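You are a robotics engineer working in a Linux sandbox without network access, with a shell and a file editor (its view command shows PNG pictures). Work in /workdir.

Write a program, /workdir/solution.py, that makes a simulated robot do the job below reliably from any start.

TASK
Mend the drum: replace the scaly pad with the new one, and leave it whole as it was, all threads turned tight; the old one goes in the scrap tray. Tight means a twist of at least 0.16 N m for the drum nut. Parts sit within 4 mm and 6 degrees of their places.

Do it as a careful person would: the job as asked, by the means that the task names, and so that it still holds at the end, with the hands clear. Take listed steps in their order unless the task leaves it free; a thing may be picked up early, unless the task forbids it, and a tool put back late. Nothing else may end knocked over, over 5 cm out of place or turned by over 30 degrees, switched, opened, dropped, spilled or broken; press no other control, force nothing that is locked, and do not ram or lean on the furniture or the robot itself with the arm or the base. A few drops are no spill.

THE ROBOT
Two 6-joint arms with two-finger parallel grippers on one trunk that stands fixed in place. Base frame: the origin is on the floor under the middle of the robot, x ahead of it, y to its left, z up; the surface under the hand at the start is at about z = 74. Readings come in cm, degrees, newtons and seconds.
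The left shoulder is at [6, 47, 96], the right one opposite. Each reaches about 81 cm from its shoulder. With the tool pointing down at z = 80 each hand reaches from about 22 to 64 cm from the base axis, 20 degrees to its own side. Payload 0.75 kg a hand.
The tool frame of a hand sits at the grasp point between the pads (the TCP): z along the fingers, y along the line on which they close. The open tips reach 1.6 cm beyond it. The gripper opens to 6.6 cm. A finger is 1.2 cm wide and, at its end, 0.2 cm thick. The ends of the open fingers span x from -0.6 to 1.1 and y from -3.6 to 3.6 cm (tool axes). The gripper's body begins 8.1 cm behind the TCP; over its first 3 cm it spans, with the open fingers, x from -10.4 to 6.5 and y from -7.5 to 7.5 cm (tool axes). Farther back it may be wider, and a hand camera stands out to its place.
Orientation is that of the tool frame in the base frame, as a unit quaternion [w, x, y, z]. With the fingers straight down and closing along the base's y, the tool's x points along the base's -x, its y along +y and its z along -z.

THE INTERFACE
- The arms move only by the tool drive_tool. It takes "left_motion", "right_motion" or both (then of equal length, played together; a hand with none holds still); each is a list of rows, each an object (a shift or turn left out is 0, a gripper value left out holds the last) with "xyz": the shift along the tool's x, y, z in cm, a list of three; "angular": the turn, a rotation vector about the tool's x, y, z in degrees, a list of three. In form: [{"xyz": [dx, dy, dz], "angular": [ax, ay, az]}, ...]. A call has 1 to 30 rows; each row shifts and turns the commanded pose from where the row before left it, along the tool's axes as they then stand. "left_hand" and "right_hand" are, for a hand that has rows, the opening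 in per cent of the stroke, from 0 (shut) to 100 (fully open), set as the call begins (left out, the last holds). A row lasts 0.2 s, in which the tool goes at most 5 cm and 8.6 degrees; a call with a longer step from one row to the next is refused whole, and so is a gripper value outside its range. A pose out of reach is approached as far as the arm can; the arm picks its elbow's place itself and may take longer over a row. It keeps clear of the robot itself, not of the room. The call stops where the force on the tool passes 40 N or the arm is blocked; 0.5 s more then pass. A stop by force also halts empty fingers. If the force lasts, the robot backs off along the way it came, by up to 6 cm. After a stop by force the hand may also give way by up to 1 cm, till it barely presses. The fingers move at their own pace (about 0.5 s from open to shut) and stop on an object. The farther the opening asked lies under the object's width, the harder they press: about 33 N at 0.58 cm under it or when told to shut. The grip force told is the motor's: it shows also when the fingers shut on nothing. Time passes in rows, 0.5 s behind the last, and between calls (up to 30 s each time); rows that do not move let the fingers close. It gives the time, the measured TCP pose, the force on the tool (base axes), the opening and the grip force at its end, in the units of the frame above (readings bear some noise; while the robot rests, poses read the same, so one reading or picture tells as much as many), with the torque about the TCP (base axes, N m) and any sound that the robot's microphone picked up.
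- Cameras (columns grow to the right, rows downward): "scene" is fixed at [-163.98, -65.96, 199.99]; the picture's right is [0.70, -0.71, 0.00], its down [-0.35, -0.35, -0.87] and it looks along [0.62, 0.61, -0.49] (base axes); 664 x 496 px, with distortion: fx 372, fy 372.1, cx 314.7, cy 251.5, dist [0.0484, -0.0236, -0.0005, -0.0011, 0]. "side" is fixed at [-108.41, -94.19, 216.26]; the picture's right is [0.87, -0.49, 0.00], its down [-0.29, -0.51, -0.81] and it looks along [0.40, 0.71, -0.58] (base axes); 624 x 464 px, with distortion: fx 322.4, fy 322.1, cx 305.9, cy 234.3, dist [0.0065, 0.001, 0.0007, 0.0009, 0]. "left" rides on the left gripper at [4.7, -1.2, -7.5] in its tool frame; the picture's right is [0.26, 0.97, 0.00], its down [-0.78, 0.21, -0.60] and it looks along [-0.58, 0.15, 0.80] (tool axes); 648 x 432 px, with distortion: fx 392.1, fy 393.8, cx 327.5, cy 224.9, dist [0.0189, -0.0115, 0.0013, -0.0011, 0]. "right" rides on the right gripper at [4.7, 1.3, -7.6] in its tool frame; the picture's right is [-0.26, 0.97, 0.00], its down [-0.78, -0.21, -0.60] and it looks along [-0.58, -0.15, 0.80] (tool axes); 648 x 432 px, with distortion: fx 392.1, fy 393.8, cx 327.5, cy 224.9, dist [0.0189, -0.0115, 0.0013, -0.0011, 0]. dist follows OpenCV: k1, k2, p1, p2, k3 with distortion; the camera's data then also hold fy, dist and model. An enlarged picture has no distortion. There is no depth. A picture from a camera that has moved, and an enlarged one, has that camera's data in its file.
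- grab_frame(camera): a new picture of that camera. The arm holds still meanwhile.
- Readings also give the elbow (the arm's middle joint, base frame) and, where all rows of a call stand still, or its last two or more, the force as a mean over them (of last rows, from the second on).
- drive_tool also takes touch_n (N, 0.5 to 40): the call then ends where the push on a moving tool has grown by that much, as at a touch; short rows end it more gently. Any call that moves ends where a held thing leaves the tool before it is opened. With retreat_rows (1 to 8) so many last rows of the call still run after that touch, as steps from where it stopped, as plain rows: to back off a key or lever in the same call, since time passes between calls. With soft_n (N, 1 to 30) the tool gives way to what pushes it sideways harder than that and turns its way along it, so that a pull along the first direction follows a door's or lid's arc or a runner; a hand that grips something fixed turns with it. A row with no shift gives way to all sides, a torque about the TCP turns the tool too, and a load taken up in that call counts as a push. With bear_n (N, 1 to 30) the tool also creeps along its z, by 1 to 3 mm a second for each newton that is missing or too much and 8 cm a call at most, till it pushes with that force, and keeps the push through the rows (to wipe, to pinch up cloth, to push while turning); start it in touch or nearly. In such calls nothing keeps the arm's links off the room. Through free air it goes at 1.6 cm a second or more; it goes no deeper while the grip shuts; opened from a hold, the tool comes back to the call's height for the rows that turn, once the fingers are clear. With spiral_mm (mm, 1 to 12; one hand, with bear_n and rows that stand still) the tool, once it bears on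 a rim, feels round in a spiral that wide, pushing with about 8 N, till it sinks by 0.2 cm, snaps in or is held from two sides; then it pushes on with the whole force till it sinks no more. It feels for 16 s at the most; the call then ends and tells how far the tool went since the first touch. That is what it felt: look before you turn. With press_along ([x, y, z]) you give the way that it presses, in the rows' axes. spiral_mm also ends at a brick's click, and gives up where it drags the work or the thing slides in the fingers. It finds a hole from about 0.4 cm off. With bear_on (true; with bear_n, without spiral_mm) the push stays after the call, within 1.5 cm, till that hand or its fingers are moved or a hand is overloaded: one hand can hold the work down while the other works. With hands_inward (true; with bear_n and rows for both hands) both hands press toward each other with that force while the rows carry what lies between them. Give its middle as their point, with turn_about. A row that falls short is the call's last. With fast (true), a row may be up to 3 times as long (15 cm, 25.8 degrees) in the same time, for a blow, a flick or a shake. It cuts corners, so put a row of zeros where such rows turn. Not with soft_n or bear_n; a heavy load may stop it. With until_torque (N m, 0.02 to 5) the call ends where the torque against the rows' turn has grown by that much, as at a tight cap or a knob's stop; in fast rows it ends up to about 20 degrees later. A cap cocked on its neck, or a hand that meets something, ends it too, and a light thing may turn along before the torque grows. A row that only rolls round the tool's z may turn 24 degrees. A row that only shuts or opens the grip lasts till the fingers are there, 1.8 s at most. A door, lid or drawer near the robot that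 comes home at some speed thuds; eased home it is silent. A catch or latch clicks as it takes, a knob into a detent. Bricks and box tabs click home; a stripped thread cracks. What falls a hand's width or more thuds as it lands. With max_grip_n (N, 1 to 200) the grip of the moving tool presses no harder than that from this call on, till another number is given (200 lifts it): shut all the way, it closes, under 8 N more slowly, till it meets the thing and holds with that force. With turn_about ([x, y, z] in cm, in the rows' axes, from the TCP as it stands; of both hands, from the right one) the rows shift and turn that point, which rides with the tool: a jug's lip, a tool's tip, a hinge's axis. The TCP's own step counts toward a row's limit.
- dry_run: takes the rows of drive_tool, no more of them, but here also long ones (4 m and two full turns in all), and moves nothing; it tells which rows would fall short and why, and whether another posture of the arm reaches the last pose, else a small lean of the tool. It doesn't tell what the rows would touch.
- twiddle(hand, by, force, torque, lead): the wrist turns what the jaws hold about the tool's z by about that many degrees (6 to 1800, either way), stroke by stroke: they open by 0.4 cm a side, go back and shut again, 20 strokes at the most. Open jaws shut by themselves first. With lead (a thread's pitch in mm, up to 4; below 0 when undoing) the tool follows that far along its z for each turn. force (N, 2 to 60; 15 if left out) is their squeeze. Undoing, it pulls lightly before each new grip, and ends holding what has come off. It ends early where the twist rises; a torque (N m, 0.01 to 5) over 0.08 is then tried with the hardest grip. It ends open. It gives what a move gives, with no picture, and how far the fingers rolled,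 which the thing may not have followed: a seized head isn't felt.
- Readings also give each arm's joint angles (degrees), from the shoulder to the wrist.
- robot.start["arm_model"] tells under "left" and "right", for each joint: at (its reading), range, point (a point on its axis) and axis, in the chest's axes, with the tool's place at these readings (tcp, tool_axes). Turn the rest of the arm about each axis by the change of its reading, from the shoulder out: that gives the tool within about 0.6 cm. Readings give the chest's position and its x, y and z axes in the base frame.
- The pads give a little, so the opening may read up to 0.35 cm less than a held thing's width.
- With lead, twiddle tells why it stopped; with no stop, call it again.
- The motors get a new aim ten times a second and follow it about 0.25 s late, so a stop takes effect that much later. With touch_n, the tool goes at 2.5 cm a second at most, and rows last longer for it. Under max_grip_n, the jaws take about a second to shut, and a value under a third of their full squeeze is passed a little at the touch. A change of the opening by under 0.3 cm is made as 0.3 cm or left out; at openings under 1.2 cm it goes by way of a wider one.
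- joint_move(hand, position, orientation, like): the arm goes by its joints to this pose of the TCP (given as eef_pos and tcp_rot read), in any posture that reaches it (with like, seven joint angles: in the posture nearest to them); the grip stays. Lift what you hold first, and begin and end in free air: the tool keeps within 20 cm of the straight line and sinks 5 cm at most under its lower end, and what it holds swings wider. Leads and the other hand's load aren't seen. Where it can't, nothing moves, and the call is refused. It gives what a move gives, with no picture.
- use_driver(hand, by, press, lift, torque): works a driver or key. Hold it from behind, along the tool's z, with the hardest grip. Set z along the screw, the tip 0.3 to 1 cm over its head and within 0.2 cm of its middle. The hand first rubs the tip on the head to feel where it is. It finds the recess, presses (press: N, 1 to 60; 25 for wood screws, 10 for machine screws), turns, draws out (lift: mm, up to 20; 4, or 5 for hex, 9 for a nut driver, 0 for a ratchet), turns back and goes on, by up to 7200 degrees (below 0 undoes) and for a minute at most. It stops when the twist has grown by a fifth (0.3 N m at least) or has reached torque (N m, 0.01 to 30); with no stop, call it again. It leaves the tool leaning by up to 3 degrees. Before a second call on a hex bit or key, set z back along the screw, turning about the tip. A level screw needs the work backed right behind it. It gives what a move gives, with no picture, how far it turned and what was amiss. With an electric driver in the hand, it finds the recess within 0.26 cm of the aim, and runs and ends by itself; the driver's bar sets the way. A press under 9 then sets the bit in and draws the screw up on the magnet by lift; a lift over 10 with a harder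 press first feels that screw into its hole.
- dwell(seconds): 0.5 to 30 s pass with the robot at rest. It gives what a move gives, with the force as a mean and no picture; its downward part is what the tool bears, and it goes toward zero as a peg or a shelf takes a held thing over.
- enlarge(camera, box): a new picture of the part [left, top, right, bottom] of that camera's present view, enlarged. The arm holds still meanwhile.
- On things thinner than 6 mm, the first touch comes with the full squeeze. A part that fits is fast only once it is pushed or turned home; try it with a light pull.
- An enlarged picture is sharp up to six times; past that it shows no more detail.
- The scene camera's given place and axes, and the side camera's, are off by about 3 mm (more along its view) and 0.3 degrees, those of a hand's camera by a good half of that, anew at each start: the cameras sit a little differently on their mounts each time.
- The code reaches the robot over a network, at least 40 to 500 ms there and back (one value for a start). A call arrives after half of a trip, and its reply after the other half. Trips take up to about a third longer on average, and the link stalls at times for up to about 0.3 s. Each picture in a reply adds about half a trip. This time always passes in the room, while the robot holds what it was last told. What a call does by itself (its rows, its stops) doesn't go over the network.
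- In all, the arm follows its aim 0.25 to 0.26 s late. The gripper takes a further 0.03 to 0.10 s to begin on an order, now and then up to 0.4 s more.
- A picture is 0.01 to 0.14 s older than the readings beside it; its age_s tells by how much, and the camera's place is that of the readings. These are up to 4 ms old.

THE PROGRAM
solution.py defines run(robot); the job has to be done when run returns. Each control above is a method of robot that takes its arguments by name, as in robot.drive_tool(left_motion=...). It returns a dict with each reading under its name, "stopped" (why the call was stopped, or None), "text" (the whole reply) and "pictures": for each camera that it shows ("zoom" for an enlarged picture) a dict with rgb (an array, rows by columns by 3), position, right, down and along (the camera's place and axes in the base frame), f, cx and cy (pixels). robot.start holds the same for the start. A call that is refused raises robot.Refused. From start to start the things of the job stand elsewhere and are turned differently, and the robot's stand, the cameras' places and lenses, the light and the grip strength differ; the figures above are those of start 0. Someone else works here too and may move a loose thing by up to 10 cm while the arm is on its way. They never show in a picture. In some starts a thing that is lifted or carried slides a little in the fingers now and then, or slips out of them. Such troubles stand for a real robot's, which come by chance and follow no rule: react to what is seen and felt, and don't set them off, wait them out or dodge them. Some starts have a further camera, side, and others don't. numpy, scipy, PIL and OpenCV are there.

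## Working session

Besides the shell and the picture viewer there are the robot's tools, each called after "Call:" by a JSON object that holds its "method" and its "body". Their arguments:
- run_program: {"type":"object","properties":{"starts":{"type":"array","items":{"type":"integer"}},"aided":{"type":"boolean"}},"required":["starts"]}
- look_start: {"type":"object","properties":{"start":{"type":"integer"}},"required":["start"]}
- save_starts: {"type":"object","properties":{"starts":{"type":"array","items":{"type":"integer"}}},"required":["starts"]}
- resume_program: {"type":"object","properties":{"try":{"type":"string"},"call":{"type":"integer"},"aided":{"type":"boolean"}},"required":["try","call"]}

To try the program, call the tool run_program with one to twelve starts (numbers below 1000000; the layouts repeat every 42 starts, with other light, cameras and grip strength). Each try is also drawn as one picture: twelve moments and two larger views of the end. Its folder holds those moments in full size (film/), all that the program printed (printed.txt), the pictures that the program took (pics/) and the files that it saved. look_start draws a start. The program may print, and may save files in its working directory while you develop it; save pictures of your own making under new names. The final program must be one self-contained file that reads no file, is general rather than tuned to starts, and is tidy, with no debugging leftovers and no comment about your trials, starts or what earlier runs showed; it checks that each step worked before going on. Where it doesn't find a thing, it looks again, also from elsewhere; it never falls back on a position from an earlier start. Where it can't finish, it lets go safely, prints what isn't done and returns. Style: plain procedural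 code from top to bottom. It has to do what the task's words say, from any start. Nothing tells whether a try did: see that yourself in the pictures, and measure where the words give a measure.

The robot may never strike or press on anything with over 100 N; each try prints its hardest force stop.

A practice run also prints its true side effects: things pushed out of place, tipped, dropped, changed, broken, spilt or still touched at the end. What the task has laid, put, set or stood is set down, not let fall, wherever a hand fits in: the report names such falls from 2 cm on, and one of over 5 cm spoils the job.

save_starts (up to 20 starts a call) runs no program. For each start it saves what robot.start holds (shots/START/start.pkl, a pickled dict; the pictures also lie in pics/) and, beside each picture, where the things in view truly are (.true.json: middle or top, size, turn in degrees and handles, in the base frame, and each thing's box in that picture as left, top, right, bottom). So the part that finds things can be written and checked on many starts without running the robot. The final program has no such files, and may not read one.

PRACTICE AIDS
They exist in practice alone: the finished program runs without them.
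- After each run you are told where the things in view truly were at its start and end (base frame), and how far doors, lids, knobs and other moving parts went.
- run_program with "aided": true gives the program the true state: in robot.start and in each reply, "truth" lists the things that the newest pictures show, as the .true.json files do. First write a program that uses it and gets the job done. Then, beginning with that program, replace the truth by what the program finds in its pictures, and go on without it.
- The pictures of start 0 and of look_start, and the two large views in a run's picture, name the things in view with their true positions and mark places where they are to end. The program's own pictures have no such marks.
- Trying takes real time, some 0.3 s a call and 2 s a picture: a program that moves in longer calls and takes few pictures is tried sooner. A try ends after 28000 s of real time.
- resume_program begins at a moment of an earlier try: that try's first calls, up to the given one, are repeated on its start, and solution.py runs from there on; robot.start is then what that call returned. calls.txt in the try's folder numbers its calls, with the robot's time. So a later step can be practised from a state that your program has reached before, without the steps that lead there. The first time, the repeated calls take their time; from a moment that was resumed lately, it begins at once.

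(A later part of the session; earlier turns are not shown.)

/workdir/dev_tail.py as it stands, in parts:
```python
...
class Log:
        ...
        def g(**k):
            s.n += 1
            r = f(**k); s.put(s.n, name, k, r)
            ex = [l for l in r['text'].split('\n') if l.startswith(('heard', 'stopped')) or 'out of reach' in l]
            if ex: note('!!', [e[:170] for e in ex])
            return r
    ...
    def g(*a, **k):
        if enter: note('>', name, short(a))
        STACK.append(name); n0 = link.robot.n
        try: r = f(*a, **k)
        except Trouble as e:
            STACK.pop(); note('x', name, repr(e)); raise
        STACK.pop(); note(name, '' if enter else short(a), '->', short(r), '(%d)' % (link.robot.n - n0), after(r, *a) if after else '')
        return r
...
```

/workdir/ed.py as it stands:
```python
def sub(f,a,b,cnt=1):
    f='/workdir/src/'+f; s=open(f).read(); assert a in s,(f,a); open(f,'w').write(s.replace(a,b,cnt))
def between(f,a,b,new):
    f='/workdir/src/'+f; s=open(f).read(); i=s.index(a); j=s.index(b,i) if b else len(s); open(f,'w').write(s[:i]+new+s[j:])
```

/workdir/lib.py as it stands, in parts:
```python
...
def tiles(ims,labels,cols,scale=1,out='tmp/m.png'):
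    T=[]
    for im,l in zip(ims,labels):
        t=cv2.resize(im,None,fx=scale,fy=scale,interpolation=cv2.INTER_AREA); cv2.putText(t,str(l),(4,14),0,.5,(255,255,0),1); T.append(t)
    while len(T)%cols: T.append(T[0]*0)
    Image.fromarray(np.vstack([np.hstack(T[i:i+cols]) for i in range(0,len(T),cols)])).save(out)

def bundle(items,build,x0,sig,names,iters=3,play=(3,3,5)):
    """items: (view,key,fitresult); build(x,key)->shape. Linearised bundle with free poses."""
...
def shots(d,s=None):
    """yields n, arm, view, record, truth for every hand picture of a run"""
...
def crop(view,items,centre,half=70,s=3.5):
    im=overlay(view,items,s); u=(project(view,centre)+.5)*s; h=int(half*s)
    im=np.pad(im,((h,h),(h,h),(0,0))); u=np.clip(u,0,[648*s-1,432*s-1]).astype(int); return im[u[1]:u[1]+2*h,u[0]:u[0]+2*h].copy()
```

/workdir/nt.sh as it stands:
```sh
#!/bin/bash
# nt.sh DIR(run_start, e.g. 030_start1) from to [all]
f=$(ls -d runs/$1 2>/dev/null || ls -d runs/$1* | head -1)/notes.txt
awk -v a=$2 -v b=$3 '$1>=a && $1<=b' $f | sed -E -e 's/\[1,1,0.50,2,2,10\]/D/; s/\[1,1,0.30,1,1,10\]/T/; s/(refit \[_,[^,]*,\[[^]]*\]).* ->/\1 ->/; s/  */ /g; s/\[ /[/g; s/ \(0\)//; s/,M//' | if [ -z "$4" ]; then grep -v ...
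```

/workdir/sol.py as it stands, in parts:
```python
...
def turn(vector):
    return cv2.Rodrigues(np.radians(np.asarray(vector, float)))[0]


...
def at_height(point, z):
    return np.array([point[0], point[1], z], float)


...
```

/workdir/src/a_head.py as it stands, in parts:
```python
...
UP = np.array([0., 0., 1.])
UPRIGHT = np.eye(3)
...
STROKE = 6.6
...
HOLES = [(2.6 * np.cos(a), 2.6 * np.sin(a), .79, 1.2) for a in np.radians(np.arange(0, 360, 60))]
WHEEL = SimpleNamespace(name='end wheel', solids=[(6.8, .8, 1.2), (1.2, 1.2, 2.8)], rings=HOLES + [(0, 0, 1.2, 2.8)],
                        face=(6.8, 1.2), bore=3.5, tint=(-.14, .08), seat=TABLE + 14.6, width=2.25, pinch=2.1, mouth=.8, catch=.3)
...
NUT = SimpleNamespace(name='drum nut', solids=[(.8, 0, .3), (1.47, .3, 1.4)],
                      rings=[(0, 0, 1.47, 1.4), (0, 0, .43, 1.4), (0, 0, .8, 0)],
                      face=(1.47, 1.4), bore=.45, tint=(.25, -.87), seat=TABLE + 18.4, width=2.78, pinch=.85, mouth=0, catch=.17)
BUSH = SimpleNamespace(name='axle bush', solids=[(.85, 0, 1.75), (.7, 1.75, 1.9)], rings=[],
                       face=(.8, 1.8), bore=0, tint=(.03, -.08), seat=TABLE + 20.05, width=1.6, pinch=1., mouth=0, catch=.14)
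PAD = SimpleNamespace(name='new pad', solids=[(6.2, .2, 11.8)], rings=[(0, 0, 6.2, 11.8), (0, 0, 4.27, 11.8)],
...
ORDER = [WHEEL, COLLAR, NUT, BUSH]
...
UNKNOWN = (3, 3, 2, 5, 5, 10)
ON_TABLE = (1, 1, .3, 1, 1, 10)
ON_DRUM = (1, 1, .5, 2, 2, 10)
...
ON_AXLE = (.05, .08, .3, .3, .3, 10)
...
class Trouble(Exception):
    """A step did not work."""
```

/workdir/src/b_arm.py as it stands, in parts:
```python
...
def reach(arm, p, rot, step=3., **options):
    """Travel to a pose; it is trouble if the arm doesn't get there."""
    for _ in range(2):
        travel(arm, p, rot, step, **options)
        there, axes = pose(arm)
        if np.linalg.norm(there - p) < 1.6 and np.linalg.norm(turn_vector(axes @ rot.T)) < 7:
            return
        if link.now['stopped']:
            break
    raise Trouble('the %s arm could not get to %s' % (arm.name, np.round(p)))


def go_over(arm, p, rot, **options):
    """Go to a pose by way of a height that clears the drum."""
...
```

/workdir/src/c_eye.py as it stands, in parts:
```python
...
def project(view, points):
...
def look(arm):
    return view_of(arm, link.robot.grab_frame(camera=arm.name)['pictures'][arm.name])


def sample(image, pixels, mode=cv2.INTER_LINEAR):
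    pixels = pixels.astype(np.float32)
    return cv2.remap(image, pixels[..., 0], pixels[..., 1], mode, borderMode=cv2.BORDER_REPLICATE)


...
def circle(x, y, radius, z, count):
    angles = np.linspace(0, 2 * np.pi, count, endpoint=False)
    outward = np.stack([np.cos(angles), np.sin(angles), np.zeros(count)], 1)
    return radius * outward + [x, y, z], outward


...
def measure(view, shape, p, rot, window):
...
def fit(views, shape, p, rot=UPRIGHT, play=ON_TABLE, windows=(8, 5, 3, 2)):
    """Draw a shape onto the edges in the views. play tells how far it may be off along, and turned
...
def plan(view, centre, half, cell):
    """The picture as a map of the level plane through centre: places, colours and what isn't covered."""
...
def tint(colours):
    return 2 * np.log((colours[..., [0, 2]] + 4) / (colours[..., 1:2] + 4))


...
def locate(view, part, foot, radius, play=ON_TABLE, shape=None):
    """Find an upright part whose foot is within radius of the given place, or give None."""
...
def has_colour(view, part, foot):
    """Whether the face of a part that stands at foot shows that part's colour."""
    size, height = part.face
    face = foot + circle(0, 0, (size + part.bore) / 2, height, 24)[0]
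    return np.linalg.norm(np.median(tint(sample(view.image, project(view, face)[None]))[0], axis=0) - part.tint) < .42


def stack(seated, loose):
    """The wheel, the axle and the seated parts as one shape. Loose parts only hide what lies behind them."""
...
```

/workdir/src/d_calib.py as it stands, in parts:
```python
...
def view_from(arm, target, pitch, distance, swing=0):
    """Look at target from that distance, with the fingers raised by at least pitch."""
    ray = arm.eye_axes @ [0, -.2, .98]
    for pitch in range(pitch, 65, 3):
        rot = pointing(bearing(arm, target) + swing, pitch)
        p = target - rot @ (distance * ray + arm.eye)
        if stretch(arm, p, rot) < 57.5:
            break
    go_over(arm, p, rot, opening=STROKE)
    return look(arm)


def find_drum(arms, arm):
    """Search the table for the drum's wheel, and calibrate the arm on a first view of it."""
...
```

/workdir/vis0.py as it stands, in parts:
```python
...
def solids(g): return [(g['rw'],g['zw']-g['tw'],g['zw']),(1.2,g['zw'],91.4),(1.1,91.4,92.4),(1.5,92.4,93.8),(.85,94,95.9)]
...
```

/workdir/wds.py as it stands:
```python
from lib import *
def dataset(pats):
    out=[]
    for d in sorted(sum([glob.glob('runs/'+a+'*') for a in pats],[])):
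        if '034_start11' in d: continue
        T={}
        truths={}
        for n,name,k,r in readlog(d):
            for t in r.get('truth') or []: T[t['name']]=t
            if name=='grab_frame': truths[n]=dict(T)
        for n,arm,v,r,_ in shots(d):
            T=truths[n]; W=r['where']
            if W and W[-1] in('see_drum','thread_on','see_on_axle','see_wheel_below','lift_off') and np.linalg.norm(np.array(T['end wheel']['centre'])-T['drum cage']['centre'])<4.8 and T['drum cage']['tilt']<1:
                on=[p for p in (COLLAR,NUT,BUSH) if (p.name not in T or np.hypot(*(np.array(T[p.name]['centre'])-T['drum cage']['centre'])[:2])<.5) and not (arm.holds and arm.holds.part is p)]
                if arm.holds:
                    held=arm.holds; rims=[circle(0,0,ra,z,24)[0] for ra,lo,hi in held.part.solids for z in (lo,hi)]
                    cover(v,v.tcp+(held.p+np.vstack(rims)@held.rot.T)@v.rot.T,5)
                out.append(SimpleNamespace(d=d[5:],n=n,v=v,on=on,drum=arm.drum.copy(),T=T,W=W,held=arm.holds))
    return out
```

View /workdir/tmp/m.png

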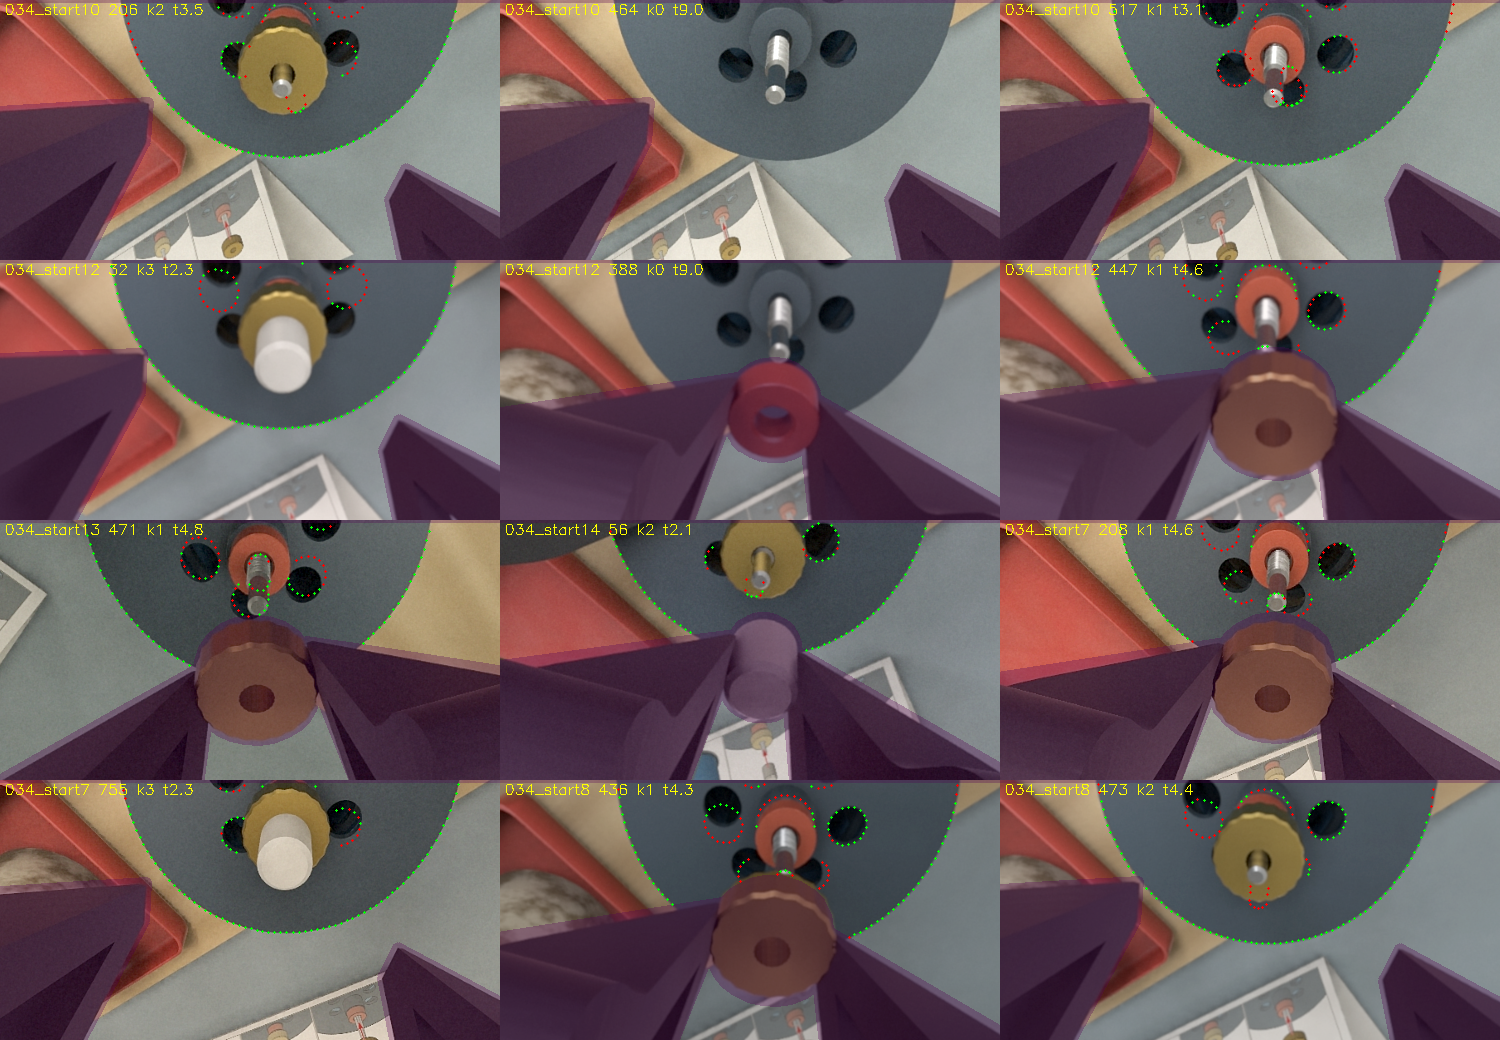

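```bash
cd /workdir; python3 - <<'E'
from ed import *
between('c_eye.py','def turn_to_holes','def plan(','''def fit_wheel(view, shape, foot, play, windows):
    """Fit the wheel by its rim, turn it till its holes match those in the picture, then fit the whole shape."""
    level = play if play is UNKNOWN else play[:3] + (.05, .05, 10)
    rim = fit([view], SimpleNamespace(solids=shape.solids[:1], rings=[]), foot, UPRIGHT, level, windows)
    holes = SimpleNamespace(solids=shape.solids[:1], rings=HOLES, screens=shape.solids + getattr(shape, 'screens', []))
    scores = []
    for angle in range(0, 60, 3):
        distance, clear = measure(view, holes, rim.p, rim.rot @ turn([0, 0, angle]), 4)[:2]
        scores.append((np.clip(clear - 2, 0, 6) * np.exp(-distance ** 2 / 8)).sum())
    found = fit([view], holes, rim.p, rim.rot @ turn([0, 0, 3 * np.argmax(scores)]), level, (6, 4))
    return fit([view], shape, found.p, found.rot, play, (4, 3, 2, 2))


''')
between('c_eye.py','''                found = fit([view], SimpleNamespace(solids=shape.solids, rings=[])''','''            else:''','''                found = fit_wheel(view, shape, place, play, windows)
''')
between('c_eye.py','def has_colour','def stack','''def has_colour(view, part, foot):
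    """Whether most of the face of a part that stands at foot shows that part's colour."""
    size, height = part.face
    face = foot + circle(0, 0, .6 * size + .4 * part.bore, height, 24)[0]
    return np.mean(np.linalg.norm(tint(sample(view.image, project(view, face)[None])) - part.tint, axis=2) < .42) > .7


''')
E
cat > t1.py <<'E'
from wds import *
S=dataset(['034','035']); g={}; wrong=0
for s in S:
    k=len(s.on); v=s.v
    if s.held and s.held.part is not WHEEL: s.on=ORDER[1:ORDER.index(s.held.part)]
    parts=[None] if s.held else [ORDER[k]]+([ORDER[k+1]] if k<3 else [])
    for part in parts:
        if part is WHEEL and k==0 or part is None: sh=stack([],s.on)
        else: sh=stack([],ORDER[1:ORDER.index(part)+1])
        f=locate(v,WHEEL,s.drum,2.5,ON_DRUM,sh)
        if not f: print('none',s.d,s.n,k,bool(s.held)); continue
        top=f.p+5.5*(f.rot[:,2]-UP); t=np.degrees(np.hypot(*f.rot[:2,2]))
        if t>1.5: print('tilt',s.d,s.n,k,part and part.name,'%.1f %.2f'%(t,f.support))
        if part is parts[0]: g.setdefault(s.d,[]).append(np.r_[top[:2]-s.T['drum cage']['centre'][:2],f.p[2],f.support,t])
        if part not in(None,WHEEL):
            h=has_colour(v,part,at_height(top,part.seat+.4*(part is NUT)+top[2]-WHEEL.seat))
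            if h!=(part in s.on): print('colour',s.d,s.n,part.name,h)
for k,x in g.items():
    x=np.array(x); print(k,len(x),'sd',x[:,:3].std(0),'max',abs(x[:,:3]-np.median(x[:,:3],0)).max(0),'sup min %.2f tilt max %.1f'%(x[:,3].min(),x[:,4].max()))
E
python3 t1.py | tail -50
```

```text
colour 034_start10 107 axle bush True
colour 035_start15 87 axle bush True
colour 035_start19 87 axle bush True
colour 035_start21 89 axle bush True
034_start10 34 sd [0.03 0.04 0.04] max [0.08 0.09 0.16] sup min 0.90 tilt max 0.6
034_start12 27 sd [0.04 0.03 0.03] max [0.1  0.08 0.06] sup min 0.75 tilt max 0.5
034_start13 19 sd [0.04 0.03 0.03] max [0.08 0.05 0.09] sup min 0.89 tilt max 0.4
034_start14 25 sd [0.06 0.04 0.05] max [0.16 0.08 0.17] sup min 0.84 tilt max 0.6
034_start7 29 sd [0.04 0.04 0.02] max [0.09 0.09 0.05] sup min 0.91 tilt max 0.5
034_start8 34 sd [0.05 0.05 0.03] max [0.13 0.14 0.08] sup min 0.81 tilt max 0.5
035_start10 20 sd [0.04 0.04 0.04] max [0.07 0.1  0.1 ] sup min 0.90 tilt max 0.5
035_start11 21 sd [0.03 0.04 0.03] max [0.05 0.07 0.1 ] sup min 0.90 tilt max 0.5
035_start15 22 sd [0.04 0.05 0.03] max [0.09 0.17 0.09] sup min 0.86 tilt max 0.5
035_start16 18 sd [0.03 0.04 0.02] max [0.09 0.09 0.03] sup min 0.89 tilt max 0.5
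035_start17 17 sd [0.05 0.05 0.05] max [0.11 0.12 0.16] sup min 0.87 tilt max 0.7
035_start18 21 sd [0.03 0.05 0.03] max [0.06 0.08 0.09] sup min 0.89 tilt max 0.6
035_start19 18 sd [0.04 0.03 0.02] max [0.09 0.08 0.04] sup min 0.85 tilt max 0.5
035_start20 18 sd [0.03 0.05 0.02] max [0.08 0.15 0.05] sup min 0.87 tilt max 0.5
035_start21 18 sd [0.03 0.05 0.03] max [0.07 0.13 0.07] sup min 0.87 tilt max 0.5
035_start22 23 sd [0.03 0.05 0.07] max [0.07 0.16 0.24] sup min 0.85 tilt max 0.5
035_start7 17 sd [0.04 0.05 0.02] max [0.09 0.12 0.03] sup min 0.93 tilt max 0.4
035_start8 19 sd [0.04 0.04 0.02] max [0.14 0.07 0.07] sup min 0.81 tilt max 0.6
```

```bash
cd /workdir; cat > t2.py <<'E'
from wds import *
S=dataset(['034_start10','035_start15','035_start19','035_start21']); ims=[];lab=[]
for s in S:
    if (s.d,s.n) in [('034_start10',107),('035_start15',87),('035_start19',87),('035_start21',89),('035_start19',32)]:
        f=locate(s.v,WHEEL,s.drum,2.5,ON_DRUM,stack([],ORDER[1:])); top=f.p+5.5*(f.rot[:,2]-UP); foot=top+(BUSH.seat-WHEEL.seat)*UP
        b=fit([s.v],BUSH,foot,UPRIGHT,ON_AXLE,(4,3,2)); ims.append(crop(s.v,[(BUSH,b)],foot+UP,60,2.5)); lab.append('%.2f'%b.support)
tiles(ims,lab,5)
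E
python3 t2.py
```

```text
(no output)
```

View /workdir/tmp/m.png

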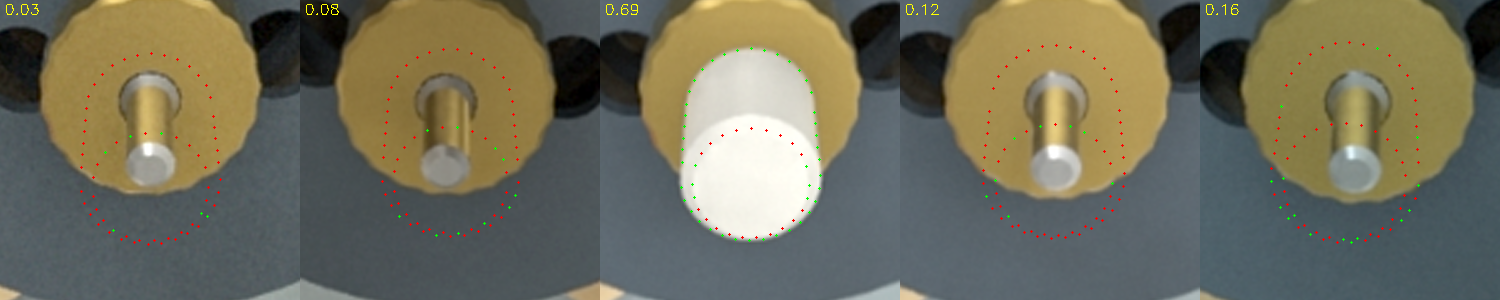

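```bash
cd /workdir; python3 - <<'E'
from ed import *
sub('c_eye.py','''    """Whether most of the face of a part that stands at foot shows that part's colour."""''','''    """Whether the picture shows a part's colour where that part would be if it stood at foot."""''')
sub('c_eye.py',".4 * part.bore, height, 24)",".4 * part.bore, height / 2, 24)")
E
python3 t1.py | grep -c colour; cat > t2.py <<'E'
from lib import *
its=[]
for d in sorted(glob.glob('runs/035*')):
    for n,arm,v,r,T in shots(d):
        W=r['where']
        if 'axle bush' in T and not arm.holds and W and W[-1]=='pick_up' and T['axle bush']['centre'][2]<76:
            c=np.array(T['axle bush']['centre'])-[0,0,.95]
            if np.linalg.norm(v.tcp-c)<9:
                f=locate(v,BUSH,c,1.5)
                if f: its.append((v,0,f))
print(len(its),np.mean([f.support for _,_,f in its]))
b=lambda x,k:SimpleNamespace(solids=[(x[0],0,x[1])],rings=[(0,0,x[2],x[3])])
x=bundle(its,b,[.85,1.8,.8,1.9],[.005,.1,.1,.1],['r','h','r2','h2'],4,(1,1,1,.3,.3,10))
tiles([crop(v,[(b(x,0),f)],f.p+UP,45,3.3) for v,_,f in its[:12]],range(12),6)
E
python3 t2.py
```

```text
0
33 0.7876670031464003
res 0.350 sup 0.67 r=0.852(0.005) h=1.742(0.014) r2=0.794(0.005) h2=1.841(0.014)
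res 0.256 sup 0.70 r=0.852(0.005) h=1.710(0.013) r2=0.794(0.005) h2=1.801(0.013)
res 0.200 sup 0.71 r=0.851(0.005) h=1.697(0.013) r2=0.802(0.005) h2=1.772(0.013)
res 0.159 sup 0.72 r=0.851(0.005) h=1.698(0.013) r2=0.818(0.005) h2=1.749(0.013)
```

View /workdir/tmp/m.png

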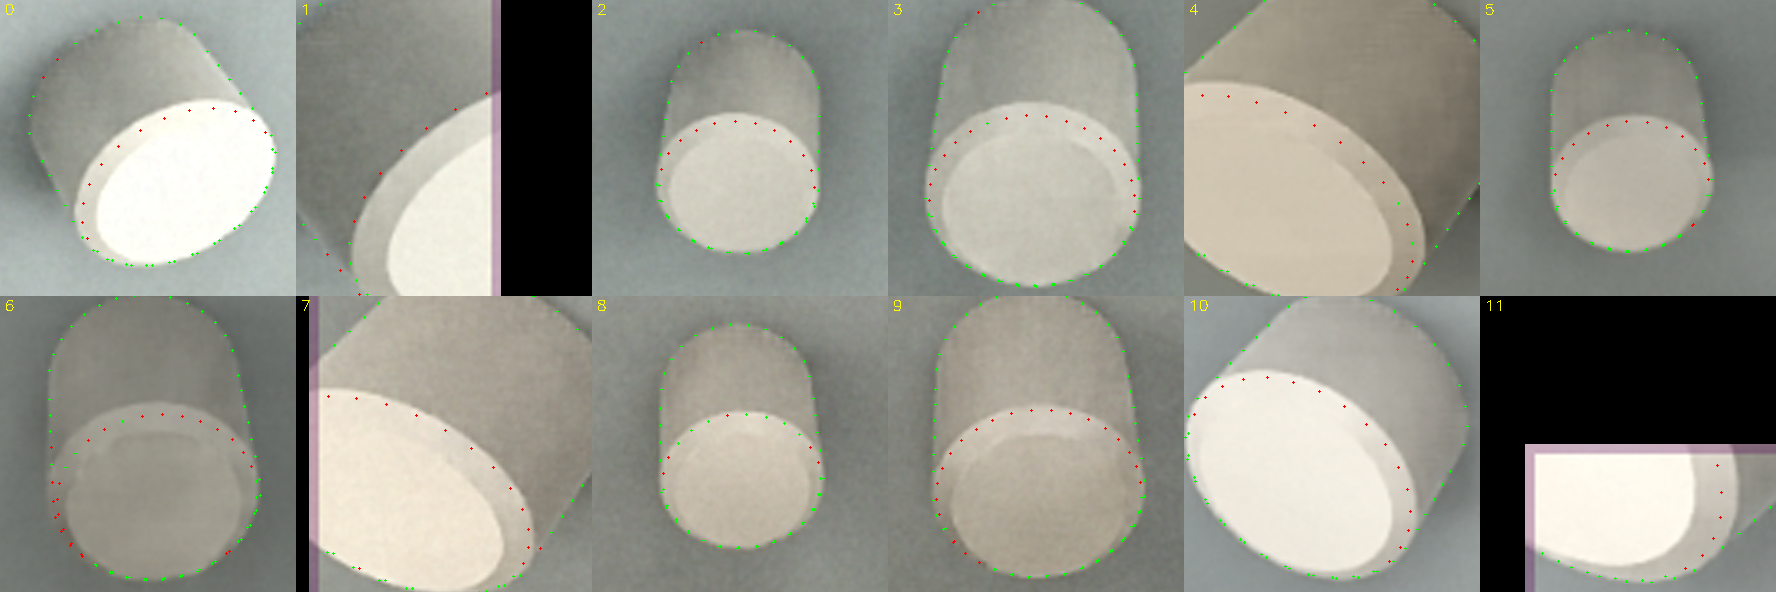

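```bash
cd /workdir; cat >> t2.py <<'E'
for name,sh in (('one',SimpleNamespace(solids=[(.85,0,1.7)],rings=[(0,0,.85,1.7)])),('two',SimpleNamespace(solids=[(.85,0,1.7)],rings=[(0,0,.85,1.7),(0,0,.7,1.9)],screens=[(.7,1.7,1.9)])),('two72',SimpleNamespace(solids=[(.85,0,1.72)],rings=[(0,0,.85,1.72),(0,0,.7,1.9)],screens=[(.7,1.7,1.9)])),('one75',SimpleNamespace(solids=[(.85,0,1.75)],rings=[(0,0,.85,1.75)])),('two75',SimpleNamespace(solids=[(.85,0,1.75)],rings=[(0,0,.85,1.75),(0,0,.7,1.9)],screens=[(.7,1.7,1.9)])),('cur',BUSH)):
    F=[fit([v],sh,f.p,UPRIGHT,ON_TABLE,(4,3,2,2)) for v,_,f in its]; print(name,'%.2f min %.2f'%(np.mean([f.support for f in F]),min(f.support for f in F)),'z %.2f sd %.2f'%(np.mean([f.p[2] for f in F]),np.std([f.p[2] for f in F])))
E
python3 t2.py | tail -6
```

```text
one 0.94 min 0.78 z 74.12 sd 0.11
two 0.87 min 0.58 z 74.11 sd 0.10
two72 0.89 min 0.76 z 74.10 sd 0.10
one75 0.93 min 0.74 z 74.05 sd 0.10
two75 0.86 min 0.72 z 74.09 sd 0.12
cur 0.78 min 0.57 z 74.04 sd 0.18
```

```bash
cd /workdir; python3 - <<'E'
from ed import *
sub('a_head.py',"solids=[(.85, 0, 1.75), (.7, 1.75, 1.9)], rings=[],\n                       face=(.8, 1.8)","solids=[(.85, 0, 1.73)], rings=[(0, 0, .85, 1.73)],\n                       face=(.85, 1.73)")
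sub('d_calib.py','''    go_over(arm, p, rot, opening=STROKE)
    return look(arm)''','''    try:
        go_over(arm, p, rot, opening=STROKE)
    except OutOfReach:
        pass
    return look(arm)''')
sub('a_head.py','''    """A step did not work."""
''','''    """A step did not work."""


class OutOfReach(Trouble):
    """The arm fell short of a pose without meeting anything."""
''')
sub('b_arm.py','''            break
    raise Trouble('the %s arm could not get to %s' % (arm.name, np.round(p)))''','''            raise Trouble('the %s arm was stopped on its way to %s' % (arm.name, np.round(p)))
    raise OutOfReach('the %s arm could not get to %s' % (arm.name, np.round(p)))''')
E
python3 ev.py 035 | grep -v "set_down', 'travel'\]$\|LEFT" | cut -c1-190; grep -n "pinch_pad" runs/035_start19/notes.txt | head -3; a=$(grep -m1 "> pinch_pad" runs/035_start19/notes.txt | awk '{print $1}'); ./nt.sh 035_start19 $a $((a+60)) | head -40
```

```text
035_start10 SLIDE new pad 316 [0.21 1.11 1.26] tilt 7 5 ['fit_pad', 'slide', 'settle']
035_start10 JUMP thrust collar 297 -> 391 [38.8 48.5 74.5] [33.8 49.6 74.5] tilt 0 tcp dist 27.7 -> 14.0 ['seek', 'travel']
035_start11 DROP drum nut 137 [36.5 -1.  93.9] [37.2 -0.4 94. ] tilt 2 ['park', 'unscrew', 'roll'] stopped in row 8 (right hand): the held thing left the tool; the commanded pose is now the 
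035_start16 JUMP new pad 328 -> 329 [39.  17.4 81.2] [38.9 20.9 81.2] tilt 0 tcp dist 21.2 -> 10.4 ['pinch_pad', 'travel']
035_start16 JUMP new pad 329 -> 330 [38.9 20.9 81.2] [38.8 23.2 81.2] tilt 0 tcp dist 10.0 -> 10.0 ['pinch_pad', 'settle']
035_start18 DROP drum nut 150 [41.5  4.  93.9] [42.   3.2 94.1] tilt 2 ['park', 'unscrew', 'roll'] stopped in row 8 (left hand): the held thing left the tool; the commanded pose is now the m
035_start19 JUMP drum nut 472 -> 473 [34.8 62.3 74.7] [32.8 59.2 74.7] tilt 0 tcp dist 26.5 -> 5.9 ['pick_up', 'travel']
035_start19 JUMP drum nut 473 -> 475 [32.8 59.2 74.7] [29.8 54.7 74.7] tilt 0 tcp dist 6.1 -> 14.9 ['seek', 'travel']
035_start21 DROP thrust collar 184 [ 38.6  48.4 100.4] [38.7 48.3 74.7] tilt 0 ['park', 'set_down', 'travel'] stopped in row 4 (left hand): the held thing left the tool; the commanded pose i
035_start21 JUMP plate electrode 196 -> 196 [34.2 36.5 39.2] [34.2 28.5 39.2] tilt 2 tcp dist 40.1 -> 40.1 ['hover', 'travel']
035_start21 JUMP plate electrode 196 -> 198 [34.2 28.5 39.2] [34.2 36.5 39.2] tilt 2 tcp dist 43.1 -> 42.3 ['pinch', 'settle']
035_start21 JUMP plate electrode 198 -> 198 [34.2 36.5 39.2] [34.2 28.5 39.2] tilt 2 tcp dist 39.2 -> 39.2 ['pinch', 'settle']
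035_start21 JUMP plate electrode 198 -> 199 [34.2 28.5 39.2] [34.2 36.5 39.2] tilt 2 tcp dist 42.3 -> 42.0 ['pinch', 'settle']
035_start21 JUMP plate electrode 199 -> 199 [34.2 36.5 39.2] [34.2 28.5 39.2] tilt 2 tcp dist 38.9 -> 38.9 ['pinch', 'settle']
035_start21 JUMP plate electrode 199 -> 200 [34.2 28.5 39.2] [34.2 36.5 39.2] tilt 2 tcp dist 42.0 -> 42.0 ['pinch', 'settle']
035_start21 JUMP plate electrode 200 -> 200 [34.2 36.5 39.2] [34.2 28.5 39.2] tilt 2 tcp dist 38.9 -> 38.9 ['pinch', 'settle']
035_start21 JUMP plate electrode 200 -> 201 [34.2 28.5 39.2] [34.2 36.5 39.2] tilt 2 tcp dist 42.0 -> 41.9 ['pinch', 'grip']
035_start21 JUMP plate electrode 201 -> 201 [34.2 36.5 39.2] [34.2 28.5 39.2] tilt 2 tcp dist 38.8 -> 38.8 ['pinch', 'grip']
035_start21 JUMP plate electrode 201 -> 202 [34.2 28.5 39.2] [34.2 36.5 39.2] tilt 2 tcp dist 41.9 -> 45.8 ['pick_up', 'travel']
035_start22 SLIDE new pad 307 [0.47 0.88 1.02] tilt 7 4 ['fit_pad', 'slide', 'settle']
035_start8 DROP drum nut 165 [41.5  4.  93.9] [41.4  3.4 94. ] tilt 2 ['park', 'unscrew', 'roll'] stopped in row 6 (left hand): the held thing left the tool; the commanded pose is now the me
035_start8 SLIDE scaly pad 311 [ 0.36 -0.85  0.99] tilt 2 11 ['scrap_pad', 'travel']
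308: 258  364.3  > pinch_pad [right,scaly pad,10]
352: 283  394.0  x pinch_pad Trouble('the scaly pad could not be gripped')
362: 287  399.9  > pinch_pad [right,scaly pad,10]
 258 364.3 find_tray -> [41.94 -22.22 75.6 ] (2) 
 260 366.6 locate [_,scaly pad,[42. 4.37 77.42],13,D,None] -> <[42.01 4.28 77.35] t[-0.1 0.1] seen 1.00 sup 0.90> scaly pad [41.5, 4.0, 83.4] t0
 260 366.6 seek -> <[42.01 4.28 77.35] t[-0.1 0.1] seen 1.00 sup 0.90> (2) 
 260 366.6 see_pad -> [42.01 4.28 77.35] (2) 
 264 371.4 refit [_,scaly pad,[42.01 4.28 77.35] -> None scaly pad [41.5, 4.0, 83.4] t0
 267 375.1 locate [_,scaly pad,[42.01 4.28 77.35],13,D,None] -> <[42.03 4.39 77.36] t[-0.1 0.1] seen 1.00 sup 0.88> scaly pad [41.5, 4.0, 83.4] t0
 267 375.1 seek -> <[42.03 4.39 77.36] t[-0.1 0.1] seen 1.00 sup 0.88> (3) 
 267 375.1 see_pad -> [42.03 4.39 77.36] (3) 
 270 378.7 refit [_,scaly pad,[42.03 4.39 77.36] -> None scaly pad [41.5, 4.0, 83.4] t0
 273 382.2 locate [_,scaly pad,[42.03 4.39 77.36],13,D,None] -> <[42.06 4.36 77.35] t[-0.1 0.1] seen 1.00 sup 0.90> scaly pad [41.5, 4.0, 83.4] t0
 273 382.2 seek -> <[42.06 4.36 77.35] t[-0.1 0.1] seen 1.00 sup 0.90> (3) 
 273 382.2 see_pad -> [42.06 4.36 77.35] (3) 
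 277 387.1 refit [_,scaly pad,[42.06 4.36 77.35] -> None scaly pad [41.5, 4.0, 83.4] t0
 280 390.6 locate [_,scaly pad,[42.06 4.36 77.35],13,D,None] -> <[42.05 4.38 77.39] t[-0.1 0. ] seen 1.00 sup 0.87> scaly pad [41.5, 4.0, 83.4] t0
 280 390.6 seek -> <[42.05 4.38 77.39] t[-0.1 0. ] seen 1.00 sup 0.87> (3) 
 280 390.6 see_pad -> [42.05 4.38 77.39] (3) 
 283 394.0 refit [_,scaly pad,[42.05 4.38 77.39] -> None scaly pad [41.5, 4.0, 83.4] t0
 283 394.0 x pinch_pad Trouble('the scaly pad could not be gripped')
 283 394.0 x scrap_pad Trouble('the scaly pad could not be gripped')
 285 397.3 free_hand -> None (2) 
 287 399.9 find_tray -> [42.04 -22.24 75.6 ] (2) 
 289 402.1 locate [_,scaly pad,[42.05 4.38 77.39],13,D,None] -> <[42.06 4.32 77.37] t[-0.1 0.1] seen 1.00 sup 0.90> scaly pad [41.5, 4.0, 83.4] t0
 289 402.1 seek -> <[42.06 4.32 77.37] t[-0.1 0.1] seen 1.00 sup 0.90> (2) 
 289 402.1 see_pad -> [42.06 4.32 77.37] (2) 
 292 405.7 refit [_,scaly pad,[42.06 4.32 77.37] -> None scaly pad [41.5, 4.0, 83.4] t0
 295 409.3 locate [_,scaly pad,[42.06 4.32 77.37],13,D,None] -> <[42.09 4.37 77.37] t[-0.2 0.1] seen 1.00 sup 0.90> scaly pad [41.5, 4.0, 83.4] t0
 295 409.3 seek -> <[42.09 4.37 77.37] t[-0.2 0.1] seen 1.00 sup 0.90> (3) 
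 295 409.3 see_pad -> [42.09 4.37 77.37] (3) 
 298 412.9 refit [_,scaly pad,[42.09 4.37 77.37] -> None scaly pad [41.5, 4.0, 83.4] t0
 301 416.4 locate [_,scaly pad,[42.09 4.37 77.37],13,D,None] -> <[42.11 4.39 77.36] t[-0.2 0.1] seen 1.00 sup 0.90> scaly pad [41.5, 4.0, 83.4] t0
 301 416.4 seek -> <[42.11 4.39 77.36] t[-0.2 0.1] seen 1.00 sup 0.90> (3) 
 301 416.4 see_pad -> [42.11 4.39 77.36] (3) 
 304 419.9 refit [_,scaly pad,[42.11 4.39 77.36] -> <[42.44 4.82 77.36] t[-1.6 -1.3] seen 0.23 sup 0.55> scaly pad [41.5, 4.0, 83.4] t0
 307 425.0 pinch_pad -> [[3.74 -3.55 12.26]] (20) 
 317 437.9 slide -> True (10) 
```

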